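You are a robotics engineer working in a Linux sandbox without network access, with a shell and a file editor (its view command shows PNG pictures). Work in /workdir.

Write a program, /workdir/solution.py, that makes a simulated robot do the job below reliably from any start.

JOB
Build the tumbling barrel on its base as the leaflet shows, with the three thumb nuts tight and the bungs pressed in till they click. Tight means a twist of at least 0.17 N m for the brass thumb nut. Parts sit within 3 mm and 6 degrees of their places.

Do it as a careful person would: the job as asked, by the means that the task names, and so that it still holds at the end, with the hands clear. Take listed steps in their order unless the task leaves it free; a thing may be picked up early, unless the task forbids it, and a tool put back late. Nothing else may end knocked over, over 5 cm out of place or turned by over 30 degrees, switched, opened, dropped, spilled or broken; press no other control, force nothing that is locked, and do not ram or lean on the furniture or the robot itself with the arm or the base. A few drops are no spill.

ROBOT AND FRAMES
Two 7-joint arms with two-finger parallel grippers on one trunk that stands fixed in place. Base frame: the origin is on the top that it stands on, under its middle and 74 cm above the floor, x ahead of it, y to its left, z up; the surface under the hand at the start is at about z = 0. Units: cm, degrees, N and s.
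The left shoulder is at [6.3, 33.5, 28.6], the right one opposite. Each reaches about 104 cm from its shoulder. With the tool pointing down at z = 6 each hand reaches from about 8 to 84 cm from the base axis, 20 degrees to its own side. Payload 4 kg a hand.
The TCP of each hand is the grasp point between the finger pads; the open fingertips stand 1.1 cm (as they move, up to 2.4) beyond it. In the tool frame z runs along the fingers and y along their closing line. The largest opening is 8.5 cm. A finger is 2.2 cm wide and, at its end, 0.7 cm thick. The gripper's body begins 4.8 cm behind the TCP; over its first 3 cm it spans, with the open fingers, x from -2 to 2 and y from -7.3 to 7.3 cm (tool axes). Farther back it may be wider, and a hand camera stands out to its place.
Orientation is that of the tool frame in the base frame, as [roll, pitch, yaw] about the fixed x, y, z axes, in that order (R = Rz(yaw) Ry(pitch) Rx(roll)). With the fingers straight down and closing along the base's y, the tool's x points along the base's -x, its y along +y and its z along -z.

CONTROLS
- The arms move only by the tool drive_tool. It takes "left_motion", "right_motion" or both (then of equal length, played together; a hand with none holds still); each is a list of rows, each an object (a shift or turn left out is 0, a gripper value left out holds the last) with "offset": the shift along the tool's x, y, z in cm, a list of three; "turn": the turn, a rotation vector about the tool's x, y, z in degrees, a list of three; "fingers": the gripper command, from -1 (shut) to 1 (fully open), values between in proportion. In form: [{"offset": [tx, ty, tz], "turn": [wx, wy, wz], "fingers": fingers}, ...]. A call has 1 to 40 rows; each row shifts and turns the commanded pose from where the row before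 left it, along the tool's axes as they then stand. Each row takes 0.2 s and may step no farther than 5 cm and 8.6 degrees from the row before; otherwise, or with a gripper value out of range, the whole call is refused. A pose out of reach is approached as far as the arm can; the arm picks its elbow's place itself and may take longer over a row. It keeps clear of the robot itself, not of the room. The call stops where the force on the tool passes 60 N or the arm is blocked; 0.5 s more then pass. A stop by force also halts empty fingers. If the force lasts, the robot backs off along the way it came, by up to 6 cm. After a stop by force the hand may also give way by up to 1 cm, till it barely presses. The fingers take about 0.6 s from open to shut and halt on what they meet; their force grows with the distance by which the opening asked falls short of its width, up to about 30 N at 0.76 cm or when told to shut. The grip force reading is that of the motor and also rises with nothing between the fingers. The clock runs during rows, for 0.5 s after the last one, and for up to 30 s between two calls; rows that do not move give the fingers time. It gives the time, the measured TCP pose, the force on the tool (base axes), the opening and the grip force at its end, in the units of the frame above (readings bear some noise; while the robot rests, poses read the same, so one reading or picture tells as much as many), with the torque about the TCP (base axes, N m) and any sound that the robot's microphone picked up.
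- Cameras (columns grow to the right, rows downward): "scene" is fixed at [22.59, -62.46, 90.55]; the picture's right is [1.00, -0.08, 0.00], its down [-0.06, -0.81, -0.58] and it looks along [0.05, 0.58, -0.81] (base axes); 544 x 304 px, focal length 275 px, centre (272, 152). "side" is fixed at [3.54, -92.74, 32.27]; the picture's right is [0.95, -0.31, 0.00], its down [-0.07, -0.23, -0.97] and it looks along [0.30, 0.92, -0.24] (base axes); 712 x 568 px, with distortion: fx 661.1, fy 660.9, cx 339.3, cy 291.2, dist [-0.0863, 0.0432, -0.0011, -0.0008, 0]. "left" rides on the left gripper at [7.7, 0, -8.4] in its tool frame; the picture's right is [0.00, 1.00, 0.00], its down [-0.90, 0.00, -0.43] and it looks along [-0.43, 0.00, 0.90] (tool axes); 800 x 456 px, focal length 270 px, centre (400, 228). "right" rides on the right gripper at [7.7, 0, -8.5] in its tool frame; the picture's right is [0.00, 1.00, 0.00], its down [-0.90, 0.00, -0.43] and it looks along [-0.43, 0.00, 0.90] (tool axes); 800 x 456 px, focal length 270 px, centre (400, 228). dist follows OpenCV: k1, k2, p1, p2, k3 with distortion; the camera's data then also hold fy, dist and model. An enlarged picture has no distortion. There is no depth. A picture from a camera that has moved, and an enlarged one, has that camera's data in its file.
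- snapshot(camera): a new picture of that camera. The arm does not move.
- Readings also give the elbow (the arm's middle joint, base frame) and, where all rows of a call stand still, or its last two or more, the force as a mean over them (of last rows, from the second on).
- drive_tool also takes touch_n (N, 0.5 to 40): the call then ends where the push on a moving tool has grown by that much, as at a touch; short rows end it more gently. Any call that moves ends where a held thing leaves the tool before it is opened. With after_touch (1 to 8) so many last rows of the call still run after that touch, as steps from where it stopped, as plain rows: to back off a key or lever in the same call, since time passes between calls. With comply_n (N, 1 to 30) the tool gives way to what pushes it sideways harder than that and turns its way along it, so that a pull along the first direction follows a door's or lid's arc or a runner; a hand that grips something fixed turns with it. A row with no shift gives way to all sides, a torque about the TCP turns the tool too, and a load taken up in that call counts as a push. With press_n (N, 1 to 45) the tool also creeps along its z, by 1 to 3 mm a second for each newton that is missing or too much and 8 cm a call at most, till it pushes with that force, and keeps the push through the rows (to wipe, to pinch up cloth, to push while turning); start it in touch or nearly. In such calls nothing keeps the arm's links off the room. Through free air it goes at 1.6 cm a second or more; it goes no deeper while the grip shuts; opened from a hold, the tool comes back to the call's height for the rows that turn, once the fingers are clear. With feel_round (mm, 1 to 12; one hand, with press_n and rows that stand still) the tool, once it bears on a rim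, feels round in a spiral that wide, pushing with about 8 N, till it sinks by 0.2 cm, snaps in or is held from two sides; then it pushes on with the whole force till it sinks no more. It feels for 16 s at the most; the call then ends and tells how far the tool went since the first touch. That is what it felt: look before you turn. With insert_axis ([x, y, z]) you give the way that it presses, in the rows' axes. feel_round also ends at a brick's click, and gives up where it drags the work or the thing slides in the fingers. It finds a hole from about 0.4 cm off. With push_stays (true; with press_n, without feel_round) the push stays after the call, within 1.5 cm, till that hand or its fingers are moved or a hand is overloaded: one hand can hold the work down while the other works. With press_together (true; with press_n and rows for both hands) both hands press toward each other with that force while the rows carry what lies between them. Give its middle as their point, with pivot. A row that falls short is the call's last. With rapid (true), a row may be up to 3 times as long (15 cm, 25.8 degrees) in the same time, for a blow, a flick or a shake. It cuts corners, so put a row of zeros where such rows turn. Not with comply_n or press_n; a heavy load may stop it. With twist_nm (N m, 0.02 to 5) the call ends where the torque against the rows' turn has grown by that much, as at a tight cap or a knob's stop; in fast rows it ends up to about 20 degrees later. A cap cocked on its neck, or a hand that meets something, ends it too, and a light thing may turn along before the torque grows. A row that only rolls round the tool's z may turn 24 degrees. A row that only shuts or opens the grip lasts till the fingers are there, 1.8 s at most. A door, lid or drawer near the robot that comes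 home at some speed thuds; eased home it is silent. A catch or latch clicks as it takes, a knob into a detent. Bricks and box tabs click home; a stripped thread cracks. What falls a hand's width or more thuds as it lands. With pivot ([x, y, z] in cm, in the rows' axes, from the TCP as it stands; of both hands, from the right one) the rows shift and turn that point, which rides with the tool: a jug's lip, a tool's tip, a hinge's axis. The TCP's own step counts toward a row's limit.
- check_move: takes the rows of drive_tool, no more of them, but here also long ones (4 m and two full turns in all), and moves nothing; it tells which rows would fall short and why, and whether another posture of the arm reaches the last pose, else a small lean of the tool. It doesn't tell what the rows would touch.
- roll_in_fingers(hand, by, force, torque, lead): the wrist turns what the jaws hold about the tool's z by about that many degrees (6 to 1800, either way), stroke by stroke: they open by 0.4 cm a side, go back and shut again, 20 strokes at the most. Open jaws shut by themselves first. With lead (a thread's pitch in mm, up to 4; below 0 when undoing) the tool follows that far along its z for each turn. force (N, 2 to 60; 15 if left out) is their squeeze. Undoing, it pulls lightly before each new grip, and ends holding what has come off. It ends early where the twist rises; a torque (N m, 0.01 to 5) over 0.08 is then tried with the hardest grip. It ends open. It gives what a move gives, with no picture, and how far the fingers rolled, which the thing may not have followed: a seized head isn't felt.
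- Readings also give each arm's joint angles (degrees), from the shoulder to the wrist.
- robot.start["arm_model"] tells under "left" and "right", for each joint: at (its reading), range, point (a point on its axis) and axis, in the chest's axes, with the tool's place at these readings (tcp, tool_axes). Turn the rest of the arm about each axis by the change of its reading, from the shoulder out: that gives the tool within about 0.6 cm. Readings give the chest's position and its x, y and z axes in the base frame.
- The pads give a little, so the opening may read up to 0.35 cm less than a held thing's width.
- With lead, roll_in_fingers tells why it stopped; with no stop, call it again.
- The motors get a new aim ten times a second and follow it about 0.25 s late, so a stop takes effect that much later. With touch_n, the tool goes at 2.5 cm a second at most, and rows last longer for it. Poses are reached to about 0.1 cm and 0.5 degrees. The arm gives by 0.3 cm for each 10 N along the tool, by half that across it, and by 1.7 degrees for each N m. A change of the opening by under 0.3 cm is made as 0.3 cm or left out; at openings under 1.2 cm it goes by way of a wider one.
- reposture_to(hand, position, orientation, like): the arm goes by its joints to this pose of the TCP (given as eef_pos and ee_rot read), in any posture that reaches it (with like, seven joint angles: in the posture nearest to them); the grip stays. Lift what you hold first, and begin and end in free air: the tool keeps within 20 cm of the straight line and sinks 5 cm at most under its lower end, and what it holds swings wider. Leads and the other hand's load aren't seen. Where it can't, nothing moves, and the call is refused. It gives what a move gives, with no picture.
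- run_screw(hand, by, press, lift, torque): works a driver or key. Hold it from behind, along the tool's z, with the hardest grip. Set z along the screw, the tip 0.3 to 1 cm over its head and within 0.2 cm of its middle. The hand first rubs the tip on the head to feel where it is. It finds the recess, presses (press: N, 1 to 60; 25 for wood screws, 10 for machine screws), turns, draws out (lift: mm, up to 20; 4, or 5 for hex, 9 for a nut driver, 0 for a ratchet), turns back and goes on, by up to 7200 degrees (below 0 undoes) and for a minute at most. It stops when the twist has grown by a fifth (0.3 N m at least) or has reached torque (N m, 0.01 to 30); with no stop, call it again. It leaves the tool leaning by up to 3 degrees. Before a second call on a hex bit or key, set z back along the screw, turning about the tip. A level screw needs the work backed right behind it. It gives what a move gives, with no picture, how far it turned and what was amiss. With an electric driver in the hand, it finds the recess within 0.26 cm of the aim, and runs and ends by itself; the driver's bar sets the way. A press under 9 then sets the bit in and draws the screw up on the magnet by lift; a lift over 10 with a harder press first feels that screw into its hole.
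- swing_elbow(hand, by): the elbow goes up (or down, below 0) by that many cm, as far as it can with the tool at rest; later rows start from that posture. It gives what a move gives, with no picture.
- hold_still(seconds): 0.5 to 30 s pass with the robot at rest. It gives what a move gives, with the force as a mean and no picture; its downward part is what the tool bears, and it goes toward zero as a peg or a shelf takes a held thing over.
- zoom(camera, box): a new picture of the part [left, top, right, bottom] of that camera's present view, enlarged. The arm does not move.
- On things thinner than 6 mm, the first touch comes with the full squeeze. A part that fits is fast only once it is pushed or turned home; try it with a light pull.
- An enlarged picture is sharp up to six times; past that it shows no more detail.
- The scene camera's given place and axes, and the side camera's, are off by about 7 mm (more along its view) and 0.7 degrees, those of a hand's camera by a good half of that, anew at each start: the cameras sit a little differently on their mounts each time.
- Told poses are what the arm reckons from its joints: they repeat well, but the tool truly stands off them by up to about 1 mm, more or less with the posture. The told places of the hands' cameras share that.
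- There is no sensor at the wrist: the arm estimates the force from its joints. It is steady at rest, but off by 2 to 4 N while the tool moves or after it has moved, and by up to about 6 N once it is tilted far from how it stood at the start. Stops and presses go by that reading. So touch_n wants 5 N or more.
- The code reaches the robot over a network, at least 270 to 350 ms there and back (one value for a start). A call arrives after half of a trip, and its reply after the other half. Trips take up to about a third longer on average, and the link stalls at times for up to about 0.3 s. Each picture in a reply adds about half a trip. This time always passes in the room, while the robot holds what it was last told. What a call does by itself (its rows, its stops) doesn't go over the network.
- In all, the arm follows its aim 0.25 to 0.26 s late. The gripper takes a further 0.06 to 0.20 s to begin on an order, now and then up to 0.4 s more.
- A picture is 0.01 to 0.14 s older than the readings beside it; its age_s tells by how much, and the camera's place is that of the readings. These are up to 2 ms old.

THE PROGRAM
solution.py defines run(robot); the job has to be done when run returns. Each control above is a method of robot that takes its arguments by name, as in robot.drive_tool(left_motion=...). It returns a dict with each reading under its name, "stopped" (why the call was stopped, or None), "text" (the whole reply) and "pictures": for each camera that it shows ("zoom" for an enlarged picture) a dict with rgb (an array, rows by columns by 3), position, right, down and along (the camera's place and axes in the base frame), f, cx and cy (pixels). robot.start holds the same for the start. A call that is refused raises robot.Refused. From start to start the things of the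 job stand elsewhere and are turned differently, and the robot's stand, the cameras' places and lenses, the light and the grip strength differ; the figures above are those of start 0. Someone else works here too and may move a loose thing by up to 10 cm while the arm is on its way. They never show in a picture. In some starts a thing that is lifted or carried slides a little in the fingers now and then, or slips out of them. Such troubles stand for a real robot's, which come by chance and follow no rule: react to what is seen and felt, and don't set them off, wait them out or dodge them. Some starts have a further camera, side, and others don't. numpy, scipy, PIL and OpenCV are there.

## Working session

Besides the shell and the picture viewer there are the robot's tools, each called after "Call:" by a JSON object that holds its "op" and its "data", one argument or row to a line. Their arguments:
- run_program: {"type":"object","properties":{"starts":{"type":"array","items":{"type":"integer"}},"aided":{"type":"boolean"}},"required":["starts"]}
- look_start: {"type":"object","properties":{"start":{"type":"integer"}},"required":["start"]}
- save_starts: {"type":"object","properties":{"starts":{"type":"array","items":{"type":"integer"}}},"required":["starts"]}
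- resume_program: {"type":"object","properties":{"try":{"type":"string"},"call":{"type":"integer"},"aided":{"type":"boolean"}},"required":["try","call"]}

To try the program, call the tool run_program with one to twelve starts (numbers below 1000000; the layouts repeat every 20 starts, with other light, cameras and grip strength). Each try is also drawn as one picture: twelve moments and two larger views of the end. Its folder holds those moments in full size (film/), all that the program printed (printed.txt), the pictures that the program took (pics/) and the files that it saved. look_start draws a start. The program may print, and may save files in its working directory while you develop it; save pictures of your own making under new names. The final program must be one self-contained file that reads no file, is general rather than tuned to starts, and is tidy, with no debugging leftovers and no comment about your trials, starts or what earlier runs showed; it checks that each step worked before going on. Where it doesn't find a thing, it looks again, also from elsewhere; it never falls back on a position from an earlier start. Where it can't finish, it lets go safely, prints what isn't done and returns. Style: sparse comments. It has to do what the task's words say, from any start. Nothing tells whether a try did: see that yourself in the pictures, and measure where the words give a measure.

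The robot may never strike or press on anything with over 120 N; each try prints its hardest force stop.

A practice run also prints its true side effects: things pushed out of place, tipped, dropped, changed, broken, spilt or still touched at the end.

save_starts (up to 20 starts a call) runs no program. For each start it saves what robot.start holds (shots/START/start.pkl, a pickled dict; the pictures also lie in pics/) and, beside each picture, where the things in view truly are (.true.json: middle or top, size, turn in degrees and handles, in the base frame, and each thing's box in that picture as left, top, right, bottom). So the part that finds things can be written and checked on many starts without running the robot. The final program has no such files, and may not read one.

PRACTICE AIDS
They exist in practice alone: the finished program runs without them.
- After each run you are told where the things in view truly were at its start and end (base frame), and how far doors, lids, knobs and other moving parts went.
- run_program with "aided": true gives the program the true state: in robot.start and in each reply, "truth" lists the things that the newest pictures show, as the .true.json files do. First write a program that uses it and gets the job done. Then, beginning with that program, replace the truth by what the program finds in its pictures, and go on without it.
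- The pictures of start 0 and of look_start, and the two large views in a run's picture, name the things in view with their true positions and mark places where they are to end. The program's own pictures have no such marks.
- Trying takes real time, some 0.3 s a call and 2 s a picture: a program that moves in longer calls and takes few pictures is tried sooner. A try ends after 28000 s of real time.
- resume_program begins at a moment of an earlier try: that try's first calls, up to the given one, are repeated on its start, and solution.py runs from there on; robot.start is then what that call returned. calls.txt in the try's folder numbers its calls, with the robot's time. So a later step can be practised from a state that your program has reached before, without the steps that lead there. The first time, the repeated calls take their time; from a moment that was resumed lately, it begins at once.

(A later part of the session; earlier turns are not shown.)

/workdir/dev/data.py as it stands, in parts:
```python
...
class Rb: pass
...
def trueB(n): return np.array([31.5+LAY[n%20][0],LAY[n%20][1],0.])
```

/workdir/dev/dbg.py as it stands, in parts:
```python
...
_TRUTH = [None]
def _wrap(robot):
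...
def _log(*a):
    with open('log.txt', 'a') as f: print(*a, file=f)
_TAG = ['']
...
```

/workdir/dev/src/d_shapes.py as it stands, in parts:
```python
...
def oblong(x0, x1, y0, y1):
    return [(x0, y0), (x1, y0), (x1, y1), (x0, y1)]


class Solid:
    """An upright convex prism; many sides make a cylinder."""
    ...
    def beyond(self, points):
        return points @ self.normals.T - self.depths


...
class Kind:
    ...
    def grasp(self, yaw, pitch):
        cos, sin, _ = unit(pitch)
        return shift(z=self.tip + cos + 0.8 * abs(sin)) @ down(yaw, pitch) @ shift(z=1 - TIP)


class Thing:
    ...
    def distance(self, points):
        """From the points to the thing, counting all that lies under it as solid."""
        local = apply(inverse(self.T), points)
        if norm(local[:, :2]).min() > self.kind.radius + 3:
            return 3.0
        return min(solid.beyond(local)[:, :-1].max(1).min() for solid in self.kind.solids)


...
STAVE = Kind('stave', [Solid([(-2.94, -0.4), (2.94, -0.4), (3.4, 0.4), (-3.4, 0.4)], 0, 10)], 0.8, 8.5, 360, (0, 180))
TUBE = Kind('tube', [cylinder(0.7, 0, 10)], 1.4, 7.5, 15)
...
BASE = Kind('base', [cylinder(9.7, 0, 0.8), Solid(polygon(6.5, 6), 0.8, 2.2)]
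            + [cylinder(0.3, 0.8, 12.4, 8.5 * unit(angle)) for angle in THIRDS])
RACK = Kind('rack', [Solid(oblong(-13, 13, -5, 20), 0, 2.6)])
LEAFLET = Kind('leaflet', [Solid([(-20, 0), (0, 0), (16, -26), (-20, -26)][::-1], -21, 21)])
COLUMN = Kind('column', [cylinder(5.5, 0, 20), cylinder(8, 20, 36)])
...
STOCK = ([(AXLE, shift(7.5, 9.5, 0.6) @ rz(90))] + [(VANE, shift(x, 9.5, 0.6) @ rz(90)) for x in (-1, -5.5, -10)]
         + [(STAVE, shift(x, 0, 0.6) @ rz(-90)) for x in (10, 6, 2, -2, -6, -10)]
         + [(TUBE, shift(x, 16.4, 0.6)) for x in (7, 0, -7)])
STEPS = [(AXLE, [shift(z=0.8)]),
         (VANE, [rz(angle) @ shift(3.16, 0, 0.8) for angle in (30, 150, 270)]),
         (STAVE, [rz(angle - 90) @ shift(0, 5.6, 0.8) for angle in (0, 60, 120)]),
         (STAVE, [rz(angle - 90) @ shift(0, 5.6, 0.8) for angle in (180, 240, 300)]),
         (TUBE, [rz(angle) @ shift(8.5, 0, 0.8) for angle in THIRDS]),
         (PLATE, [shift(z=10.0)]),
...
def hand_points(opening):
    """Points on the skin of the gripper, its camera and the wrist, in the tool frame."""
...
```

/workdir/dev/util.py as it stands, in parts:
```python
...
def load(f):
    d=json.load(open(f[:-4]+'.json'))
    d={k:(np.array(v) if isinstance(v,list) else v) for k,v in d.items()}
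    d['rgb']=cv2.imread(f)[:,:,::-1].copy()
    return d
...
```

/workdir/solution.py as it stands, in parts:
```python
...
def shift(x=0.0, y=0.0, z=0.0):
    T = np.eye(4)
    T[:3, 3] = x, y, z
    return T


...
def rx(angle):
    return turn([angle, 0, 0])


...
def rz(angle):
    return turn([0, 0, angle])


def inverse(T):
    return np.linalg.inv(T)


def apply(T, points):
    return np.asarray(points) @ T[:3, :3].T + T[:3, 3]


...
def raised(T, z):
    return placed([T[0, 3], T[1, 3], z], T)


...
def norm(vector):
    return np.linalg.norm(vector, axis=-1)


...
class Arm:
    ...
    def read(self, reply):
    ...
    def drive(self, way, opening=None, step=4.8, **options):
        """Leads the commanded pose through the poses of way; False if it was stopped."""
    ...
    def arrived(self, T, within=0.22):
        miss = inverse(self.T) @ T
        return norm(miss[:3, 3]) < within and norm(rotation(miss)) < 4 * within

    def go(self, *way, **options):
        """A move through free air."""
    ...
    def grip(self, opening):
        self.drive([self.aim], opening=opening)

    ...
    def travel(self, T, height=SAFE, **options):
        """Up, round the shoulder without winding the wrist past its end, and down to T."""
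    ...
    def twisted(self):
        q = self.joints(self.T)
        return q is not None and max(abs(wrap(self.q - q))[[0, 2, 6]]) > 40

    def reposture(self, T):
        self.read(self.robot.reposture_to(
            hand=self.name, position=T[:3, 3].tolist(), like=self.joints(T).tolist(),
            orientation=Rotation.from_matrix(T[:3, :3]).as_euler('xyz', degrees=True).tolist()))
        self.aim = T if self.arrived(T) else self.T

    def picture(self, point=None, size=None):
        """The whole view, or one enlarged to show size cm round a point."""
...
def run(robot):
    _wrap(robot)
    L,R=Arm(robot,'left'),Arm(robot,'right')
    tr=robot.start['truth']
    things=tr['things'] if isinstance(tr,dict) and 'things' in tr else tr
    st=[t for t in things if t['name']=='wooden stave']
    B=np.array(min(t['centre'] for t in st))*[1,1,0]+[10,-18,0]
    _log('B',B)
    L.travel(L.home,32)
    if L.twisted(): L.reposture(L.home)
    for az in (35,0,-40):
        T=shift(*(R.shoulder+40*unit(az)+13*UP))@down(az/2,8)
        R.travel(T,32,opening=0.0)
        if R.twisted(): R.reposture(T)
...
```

View /workdir/tmp/m1.png

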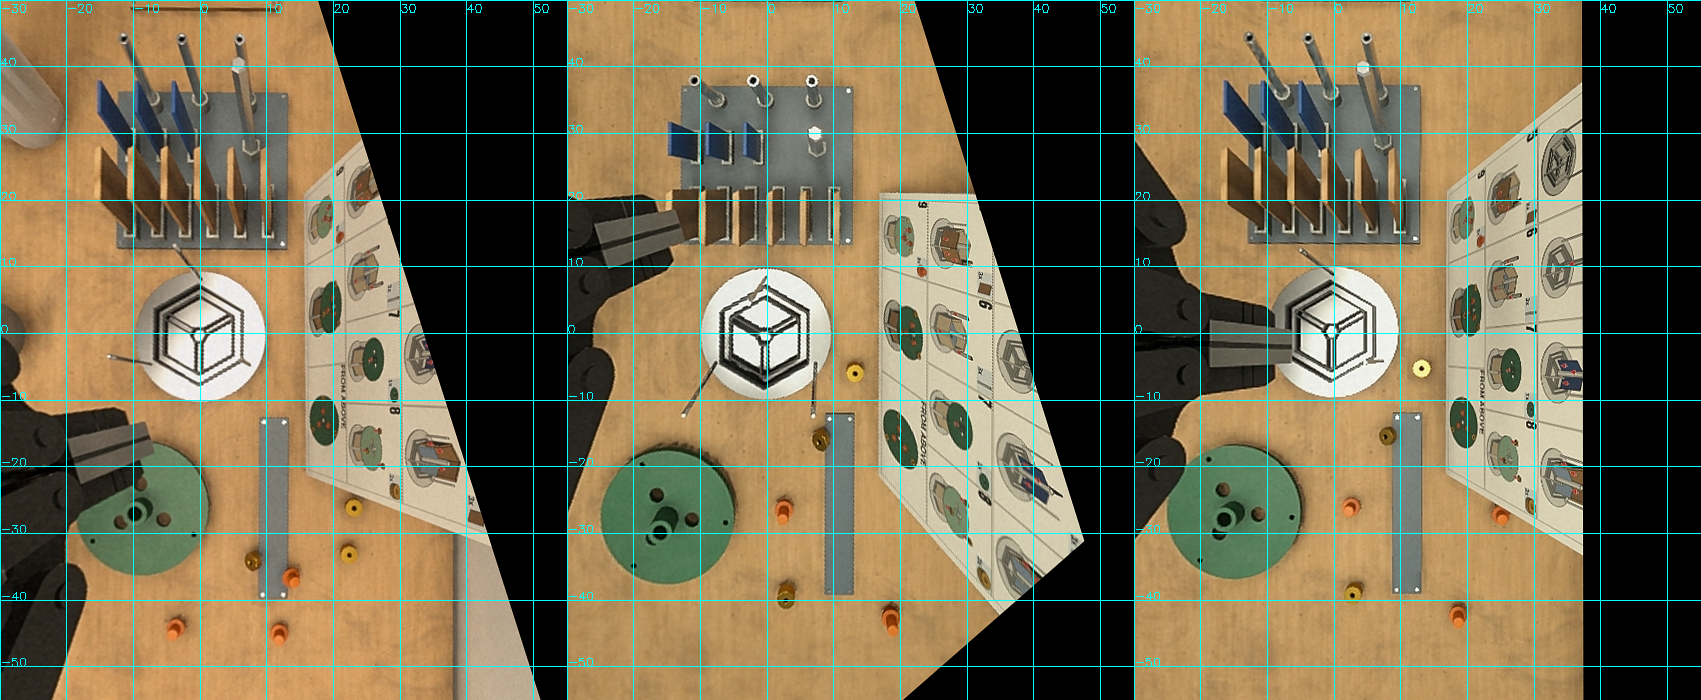

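```bash
cd /workdir/dev/src && python3 - <<'EOF'
s=open('d_shapes.py').read()
s=s.replace("""        return min(solid.beyond(local)[:, :-1].max(1).min() for solid in self.kind.solids)""",
"""        return min(solid.beyond(local)[:, solid.normals @ self.T[2, :3] > -0.5].max(1).min() for solid in self.kind.solids)""")
s=s.replace("""        if norm(local[:, :2]).min() > self.kind.radius + 3:""","""        if norm(local[:, :2]).min() > self.kind.radius + 3 and self.T[2, 2] > 0.9:""")
s=s.replace("oblong(-13, 13, -5, 20), 0, 2.6","oblong(-12.7, 12.7, -4.8, 18.8), 0, 0.6")
s=s.replace("""Solid([(-20, 0), (0, 0), (16, -26), (-20, -26)][::-1], -21, 21)])""","""Solid([(0, 0), (22, 0), (20.2, 26.6)], -21.2, 21.2), Solid(oblong(21.5, 40, 0, 90), -90, 90)])""")
open('d_shapes.py','w').write(s)
EOF
cat > ../x2.py <<'EOF'

def things_of(t):
    return t
class Job:
    def __init__(self, robot):
        self.robot = robot
        self.arms = [Arm(robot, 'right'), Arm(robot, 'left')]
        self.active = None

    def cost(self, arm, T, opening, lift, skip):
        strain = max(arm.strain(T), arm.strain(raised(T, lift)))
        if strain == np.inf:
            return strain
        points = apply(T, hand_points(opening))
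        clear = min(thing.distance(points) for thing in self.things if thing is not skip)
        return strain + 2 * max(0, 1.2 - clear) if clear > 0.05 else np.inf

    def plan(self, part, goals):
        kind, best = part.kind, (np.inf,)
        for pitch in (0, 10, -10, 20, -20, 30, -30):
            for arm in self.arms:
                start = abs(pitch) / 5 + (arm is not self.active) * 1.5
                for yaw in kind.yaws if start < best[0] else ():
                    G = kind.grasp(yaw, pitch)
                    lift = G[2, 3] + 15.8
                    pick = min(((self.cost(arm, part.T @ rz(a) @ G, kind.width + 1.5, lift, part), a) for a in kind.turns))
                    if start + pick[0] < best[0]:
                        place = min((self.cost(arm, goal @ rz(a) @ G, kind.width + 0.5, lift, part), i, a) for a in kind.turns for i, goal in enumerate(goals))
                        best = min(best, (start + pick[0] + place[0], arm, G, pick[1], place[1], place[2], pitch), key=lambda b: b[0])
        return best

    def use(self, arm):
        for other in self.arms:
            if other is not arm and not other.arrived(other.home, 3):
                other.travel(other.home, 26)
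                if other.twisted(): other.reposture(other.home)
        self.active = arm

def truth_log(tag, arm, part, H):
    exp = apply(arm.T @ H, [0, 0, part.kind.height / 2])
    c = min((t for t in _TRUTH[0] if part.kind.name in t['name']), key=lambda t: norm(np.array(t['centre']) - exp))
    d = arm.T[:3, :3].T @ (np.array(c['centre']) - exp)
    _log('TRUTH', tag, part.kind.name, 'off', d, 'tilt', c['tilt'], 'yaw', c['yaw'], c['centre'], 'BAD' if norm(d) > .3 or c['tilt'] > 1 else '')
    return norm(d) > .3 or c['tilt'] > 1

def setup(job, B, things):
    job.base = Thing(BASE, shift(*B)); job.rack = Thing(RACK, shift(*B) @ shift(0, 18))
    job.parts = [Thing(k, job.rack.T @ T) for k, T in STOCK]
    job.things = [job.base, job.rack, Thing(LEAFLET, job.base.T @ shift(16.3) @ rx(90))] + [Thing(COLUMN, raised(shift(*a.shoulder), 0)) for a in job.arms] + job.parts

def run(robot):
    _wrap(robot)
    job = Job(robot)
    things = robot.start['truth']
    B = np.array(min(t['centre'] for t in things if t['name'] == 'wooden stave')) * [1, 1, 0] + [10, -18, 0]
    setup(job, B, things)
    for kind, goals in STEPS[:5]:
        goals = [job.base.T @ g for g in goals]
        while goals:
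            part = next(p for p in job.parts if p.kind is kind); job.parts.remove(part)
            cost, arm, G, a0, i, a1, pitch = job.plan(part, goals[:1])
            goal = goals.pop(i) @ rz(a1); H = inverse(G)
            _log('---', kind.name, arm.name, 'cost %.1f' % cost, a0, a1, pitch)
            job.use(arm)
            P = part.T @ rz(a0) @ G; lift = G[2, 3] + 15.8
            arm.travel(raised(P, 20), opening=kind.width + 1.5)
            if arm.twisted(): arm.reposture(raised(P, 20))
            _TAG[0] = 'before ' + kind.name; arm.picture(apply(part.T, [0, 0, kind.height]), 5)
            arm.go(shift(z=3) @ P); arm.drive([P], step=1.5)
            arm.grip(0)
            mid = lambda: apply(arm.T @ H, [0, 0, kind.height - 1.5])
            _TAG[0] = 'gripped ' + kind.name; arm.picture(mid(), 5); truth_log('gripped', arm, part, H)
            ok = arm.drive([shift(z=3) @ P], step=1) and arm.go(raised(P, lift))
            _TAG[0] = 'lifted ' + kind.name; arm.picture(mid(), 5); bad = truth_log('lifted', arm, part, H)
            Q = goal @ G; out = shift(*(0.3 * goal[:3, 1])) if kind is STAVE else np.eye(4)
            if ok:
                ok = arm.travel(raised(out @ Q, lift), lift)
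                _TAG[0] = 'carried ' + kind.name; arm.picture(mid(), 5); bad = truth_log('carried', arm, part, H)
            if not ok or bad:
                robot.hold_still(seconds=2); arm.picture(); truth_log('after', arm, part, H)
                _log('ALL', [(t['name'][-5:], t['centre'], t['tilt']) for t in _TRUTH[0]])
                print('trouble', kind.name, ok, bad, arm.opening)
                if arm.opening < 0.2:
                    goals.append(goal @ rz(-a1)); goals.pop(); job.things.remove(part); continue
                _TAG[0] = 'slid ' + kind.name; arm.picture(mid(), 8)
                exp = apply(arm.T @ H, [0, 0, part.kind.height / 2])
                c = min((t for t in _TRUTH[0] if part.kind.name in t['name']), key=lambda t: norm(np.array(t['centre']) - exp))
                Q = shift(*(exp - c['centre'])) @ Q
            if kind is not TUBE:
                arm.drive([out @ shift(z=1.8) @ Q], step=2); arm.go(shift(z=1.8) @ Q)
                _TAG[0] = 'mouth ' + kind.name; arm.picture(mid(), 5); truth_log('mouth', arm, part, H)
            else:
                arm.go(shift(z=12) @ Q)
            arm.drive([shift(z=-0.15) @ Q], step=.2 if kind is not TUBE else .4, touch_n=10)
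            short = arm.T[2, 3] - Q[2, 3]
            _log('SHORT %.2f' % short, kind.name)
            if short > .3: print('short', kind.name, round(short, 2))
            arm.grip(kind.width + 0.6)
            arm.go(raised(arm.aim, 20), step=3)
            part.T = goal
            _TAG[0] = 'placed ' + kind.name; arm.picture(apply(goal, [0, 0, kind.height]), 7)
    _log('ALL', [(t['name'][-5:], t['centre'], t['tilt']) for t in _TRUTH[0]])
    _log('START', [(t['name'][-5:], t['centre'], t['tilt']) for t in things])
EOF
cd /workdir && cat dev/src/*.py dev/dbg.py dev/x2.py > solution.py && python3 - <<'EOF'
import sys,time; sys.path.insert(0,'/workdir/dev')
from data import *
import solution as S
for n in (0,1,2,3,4,10,13,16):
    r=Rb(); r.start=pickle.load(open(f'/workdir/shots/{n}/start.pkl','rb'))
    job=S.Job(r); S.setup(job,trueB(n),None); out=[]; t=time.time()
    for kind,goals in S.STEPS[:5]:
        for g in goals:
            part=next(p for p in job.parts if p.kind is kind); job.parts.remove(part)
            b=job.plan(part,[job.base.T@g])
            if len(b)==1: out.append(kind.name+' FAIL')
            else: out.append('%s %s%.1f p%d'%(kind.name[0],b[1].name[0],b[0],b[6])); job.active=b[1]
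            part.T=job.base.T@g
    print(n,'%.1fs'%(time.time()-t),*out,sep=' | ')
EOF
```

```text
0 | 0.8s | a l1.5 p0 | v l0.9 p0 | v r2.3 p0 | v r0.7 p0 | s r2.3 p0 | s r2.5 p0 | s l3.8 p0 | s l3.5 p0 | s r3.8 p0 | s r2.1 p0 | t l2.6 p0 | t l1.2 p0 | t l3.7 p-10
1 | 1.2s | a r1.5 p0 | v r0.7 p0 | v r0.7 p0 | v r0.8 p0 | s r2.4 p0 | s r3.3 p0 | s r3.5 p0 | s r2.5 p0 | s r2.3 p0 | s r2.1 p0 | t r1.1 p0 | t r2.1 p0 | t r1.1 p0
2 | 1.0s | a r1.5 p0 | v r1.0 p0 | v r4.8 p-10 | v r7.4 p-30 | s r2.3 p0 | s r2.3 p0 | s r2.3 p0 | s r3.4 p0 | s r4.1 p0 | s r3.8 p-10 | t r1.1 p0 | t r1.1 p0 | t r3.7 p-10
3 | 1.2s | a r1.5 p0 | v r0.7 p0 | v r0.7 p0 | v r0.7 p0 | s r2.3 p0 | s r2.7 p0 | s l3.9 p0 | s l4.4 p0 | s r3.8 p0 | s r2.1 p0 | t r2.0 p0 | t r1.1 p0 | t r1.1 p0
4 | 1.5s | a r1.5 p0 | v r0.7 p0 | v r1.1 p0 | v r0.7 p0 | s r2.3 p0 | s r3.6 p0 | s l4.0 p0 | s l5.4 p0 | s r4.7 p0 | s r2.1 p0 | t r1.1 p0 | t l2.9 p0 | t r2.6 p0
10 | 1.1s | a l1.5 p0 | v l0.7 p0 | v l0.7 p0 | v l1.8 p0 | s l2.3 p0 | s l2.3 p0 | s l2.3 p0 | s l3.6 p0 | s r3.8 p0 | s r2.1 p0 | t l2.6 p0 | t l1.2 p0 | t l1.9 p0
13 | 0.8s | a l1.5 p0 | v l0.7 p0 | v l0.8 p0 | v l3.5 p-10 | s l2.3 p0 | s l2.3 p0 | s l2.3 p0 | s l2.6 p0 | s l2.7 p0 | s r3.9 p0 | t l2.6 p0 | t l1.1 p0 | t l1.1 p0
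16 | 1.2s | a r1.5 p0 | v r0.7 p0 | v r0.8 p0 | v r0.7 p0 | s r2.3 p0 | s r2.6 p0 | s l4.0 p0 | s l4.9 p0 | s r3.8 p0 | s r2.1 p0 | t r1.1 p0 | t r2.2 p0 | t r1.1 p0
```

```bash
cd /workdir; ls; ls dev dev/src; wc -l dev/src/*.py dev/*.py; cat dev/src/a_math.py dev/src/b_arm.py
```

```text
dev
pics
runs
shots
solution.py
start0
tmp
dev:
cal1.py
core0.py
data.py
dbg.py
e1.py
e10.py
e2.py
e3.py
e4.py
e5.py
e6.py
e7.py
e8.py
e9.py
e_head.py
geo1.py
geo2.py
geo3.py
geo4.py
k1.py
lib0.py
model14.py
src
util.py
x1.py
x2.py

dev/src:
a_math.py
b_arm.py
c_view.py
d_shapes.py
   88 dev/src/a_math.py
  145 dev/src/b_arm.py
   20 dev/src/c_view.py
  100 dev/src/d_shapes.py
   33 dev/cal1.py
  102 dev/core0.py
   30 dev/data.py
   33 dev/dbg.py
   31 dev/e1.py
   29 dev/e10.py
   32 dev/e2.py
   28 dev/e3.py
   15 dev/e4.py
   51 dev/e5.py
   23 dev/e6.py
   30 dev/e7.py
   24 dev/e8.py
   18 dev/e9.py
   12 dev/e_head.py
   23 dev/geo1.py
   35 dev/geo2.py
   82 dev/geo3.py
   19 dev/geo4.py
   21 dev/k1.py
   43 dev/lib0.py
    1 dev/model14.py
   25 dev/util.py
   33 dev/x1.py
  103 dev/x2.py
 1229 total
"""Builds the tumbling barrel on its base. Units: cm, degrees, N."""
import cv2
import numpy as np
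from scipy.ndimage import gaussian_filter1d, map_coordinates
from scipy.spatial.transform import Rotation

UP = np.array([0.0, 0.0, 1.0])


class Trouble(Exception):
    pass


# ---------------------------------------------------------------- poses (4 x 4)

def shift(x=0.0, y=0.0, z=0.0):
    T = np.eye(4)
    T[:3, 3] = x, y, z
    return T


def turn(vector):
    T = np.eye(4)
    T[:3, :3] = cv2.Rodrigues(np.radians(np.asarray(vector, float)))[0]
    return T


def rx(angle):
    return turn([angle, 0, 0])


def ry(angle):
    return turn([0, angle, 0])


def rz(angle):
    return turn([0, 0, angle])


def inverse(T):
    return np.linalg.inv(T)


def apply(T, points):
    return np.asarray(points) @ T[:3, :3].T + T[:3, 3]


def rotation(T):
    return np.degrees(Rotation.from_matrix(T[:3, :3]).as_rotvec())


def placed(point, T):
    T = T.copy()
    T[:3, 3] = point
    return T


def raised(T, z):
    return placed([T[0, 3], T[1, 3], z], T)


def wrap(angle):
    return (angle + 180) % 360 - 180


def unit(angle):
    return np.array([np.cos(np.radians(angle)), np.sin(np.radians(angle)), 0.0])


def heading(vector):
    return np.degrees(np.arctan2(vector[1], vector[0]))


def norm(vector):
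    return np.linalg.norm(vector, axis=-1)


def apart(A, B):
    return norm(A[:2, 3] - B[:2, 3])


def lean(T):
    return np.degrees(np.arccos(np.clip(T[2, 2], -1, 1)))


def down(yaw, pitch=0.0):
    """Fingers down, the camera's side toward yaw; pitch swings the fingers to that side."""
    return rz(yaw) @ rx(180) @ ry(pitch)


# ---------------------------------------------------------------- arms

MOUNT = shift(7.70, 0, -8.485) @ rz(90) @ rx(-25.5)
FOCAL, CENTRE = 270.5, np.array([400.0, 228.0])
TIP = 2.43
SAFE = 20.0


class Arm:
    def __init__(self, robot, name):
        self.robot, self.name = robot, name
        self.error = np.eye(4)
        self.read_model(robot.start['arm_model'][name], np.array(robot.start['chest position']))
        self.aim = None
        self.read(robot.start)
        outward = 55 * np.sign(self.shoulder[1])
        self.home = shift(*(self.shoulder + 44 * unit(outward) + 7 * UP)) @ down(outward)

    def read_model(self, model, chest):
        """Straightens the told arm to get its shoulder, link lengths and joint senses."""
        T, axes, points = np.eye(4), [], []
        for axis, point, angle in zip(np.array(model['axis']), np.array(model['point']), model['at']):
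            axes.append(T[:3, :3] @ axis)
            points.append(apply(T, point) + chest)
            T = T @ shift(*point) @ turn(-angle * axis / norm(axis)) @ shift(*-point)
        self.sense = np.sign([axis[1 if i % 2 else 2] for i, axis in enumerate(axes)])
        self.flange = np.eye(4)
        self.flange[:3, :3] = np.round(T[:3, :3] @ np.array(model['tool_axes']).T)
        self.shoulder = np.array([points[0][0], points[0][1], points[1][2]])
        self.links = np.diff([points[1][2], points[3][2], points[5][2], (apply(T, model['tcp']) + chest)[2]])
        self.limit = np.array(model['range'])[:, 1]

    def joints(self, T):
        """Joint angles for a tool pose with the elbow up, or None."""
        upper, fore, hand = self.links
        wrist = T[:3, 3] - hand * T[:3, 2] - self.shoulder
        span = norm(wrist)
        bend = (span ** 2 - upper ** 2 - fore ** 2) / (2 * upper * fore)
        if abs(bend) >= 1:
            return None
        q1, q4 = heading(wrist), np.degrees(np.arccos(bend))
        q2 = np.degrees(np.arccos(wrist[2] / span) - np.arccos((span ** 2 + upper ** 2 - fore ** 2) / (2 * span * upper)))
        rest = (rz(q1) @ ry(q2 + q4)).T @ T @ self.flange.T
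        q5, q6 = heading(rest[:, 2]), lean(rest)
        if abs(q5) > 90:
            q5, q6 = wrap(q5 + 180), -q6
        q7 = heading(((rz(q5) @ ry(q6)).T @ rest)[:, 0])
        return np.array([q1, q2, 0, q4, q5, q6, q7]) * self.sense

    def strain(self, T):
        """How awkward a tool pose is; infinite out of reach."""
        q = self.joints(T)
        if q is None or q[3] < 18 or np.any(abs(q) > self.limit - [30, 5, 0, 2.5, 5, 4, 25]):
            return np.inf
        return (max(0, abs(q[6]) - 80) / 40) ** 2 + max(0, q[3] - 137) / 4 + max(0, 35 - q[3]) / 10 + (q[4] / 70) ** 2

    def read(self, reply):
        self.T = shift(*reply[self.name + '_eef_pos'])
        self.T[:3, :3] = Rotation.from_euler('xyz', reply[self.name + '_ee_rot'], degrees=True).as_matrix()
        self.q = np.array(reply[self.name + '_joint angles'])
        self.opening = reply[self.name + '_opening']
        self.force = np.array(reply[self.name + '_ft_force'])
        if self.aim is None:
            self.aim = self.T
        return reply

    def drive(self, way, opening=None, step=4.8, **options):
        """Leads the commanded pose through the poses of way; False if it was stopped."""
        rows, last = [], self.aim
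        for T in way:
            move = inverse(last) @ T
            count = int(max(1, np.ceil(norm(move[:3, 3]) / step), np.ceil(norm(rotation(move)) / 8.4)))
            spin = rotation(move) / count
            rows += [{'offset': (turn(-i * spin)[:3, :3] @ move[:3, 3] / count).tolist(), 'turn': spin.tolist()}
                     for i in range(count)]
            last = T
        if opening is not None:
            rows[0]['fingers'] = float(np.clip(opening / 4.26 - 1, -1, 1))
        for i in range(0, len(rows), 40):
            self.reply = self.read(self.robot.drive_tool(**{self.name + '_motion': rows[i:i + 40]}, **options))
            if self.reply['stopped']:
                self.aim = self.T
                return False
        self.aim = last
        return True

    def arrived(self, T, within=0.22):
        miss = inverse(self.T) @ T
        return norm(miss[:3, 3]) < within and norm(rotation(miss)) < 4 * within

    def go(self, *way, **options):
        """A move through free air."""
        if not self.drive(way, **options):
            return False
        if not self.arrived(way[-1]):
            self.aim = self.T
            return self.drive(way[-1:]) and self.arrived(way[-1], 0.5)
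        return True

    def grip(self, opening):
        self.drive([self.aim], opening=opening)

    def polar(self, T):
        """Azimuth and radius round the shoulder, height, wrist turn and lean of a tool pose."""
        radial = T[:3, 3] - self.shoulder
        local = rz(-heading(radial)) @ placed([0, 0, 0], T)
        axis = np.cross(-UP, local[:3, 2])
        tilt = axis / max(norm(axis), 1e-9) * (180 - lean(local))
        return np.r_[heading(radial), norm(radial[:2]), T[2, 3], heading((turn(-tilt) @ local)[:, 0]), tilt]

    def travel(self, T, height=SAFE, **options):
        """Up, round the shoulder without winding the wrist past its end, and down to T."""
        top = max(height, self.aim[2, 3])
        first, last = self.polar(raised(self.aim, top)), self.polar(raised(T, max(height, T[2, 3])))
        wound = -self.q[6] * self.sense[6]
        first[3] = wound + wrap(first[3] - wound)
        change = last - first
        count = int(max(1, norm([np.radians(change[0]) * max(first[1], last[1]), *change[1:3]]) / 4.5 + 1,
                        norm([abs(change[0] + change[3]), *change[4:]]) / 7.8 + 1))
        way = [raised(self.aim, top)] if top > self.aim[2, 3] + 0.1 else []
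        for azimuth, radius, z, wrist, *tilt in np.linspace(first, last, count + 1)[1:]:
            way.append(raised(shift(*(self.shoulder + radius * unit(azimuth))), z) @ rz(azimuth) @ turn(tilt) @ down(wrist))
        return self.go(*way, T, **options)

    def twisted(self):
        q = self.joints(self.T)
        return q is not None and max(abs(wrap(self.q - q))[[0, 2, 6]]) > 40

    def reposture(self, T):
        self.read(self.robot.reposture_to(
            hand=self.name, position=T[:3, 3].tolist(), like=self.joints(T).tolist(),
            orientation=Rotation.from_matrix(T[:3, :3]).as_euler('xyz', degrees=True).tolist()))
        self.aim = T if self.arrived(T) else self.T

    def picture(self, point=None, size=None):
        """The whole view, or one enlarged to show size cm round a point."""
        if point is None:
            return View(self, self.robot.snapshot(camera=self.name)['pictures'][self.name])
        seen = apply(inverse(self.T @ MOUNT @ self.error), point)
        half = CENTRE * np.clip(FOCAL * size / seen[2] / CENTRE[1], 1 / 6, 1)
        middle = np.clip(CENTRE + FOCAL * seen[:2] / seen[2], half, 2 * CENTRE - half)
        box = np.clip(np.r_[middle - half, middle + half], 0, np.r_[2 * CENTRE, 2 * CENTRE])
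        return View(self, self.robot.zoom(camera=self.name, box=box.tolist())['pictures']['zoom'])
```

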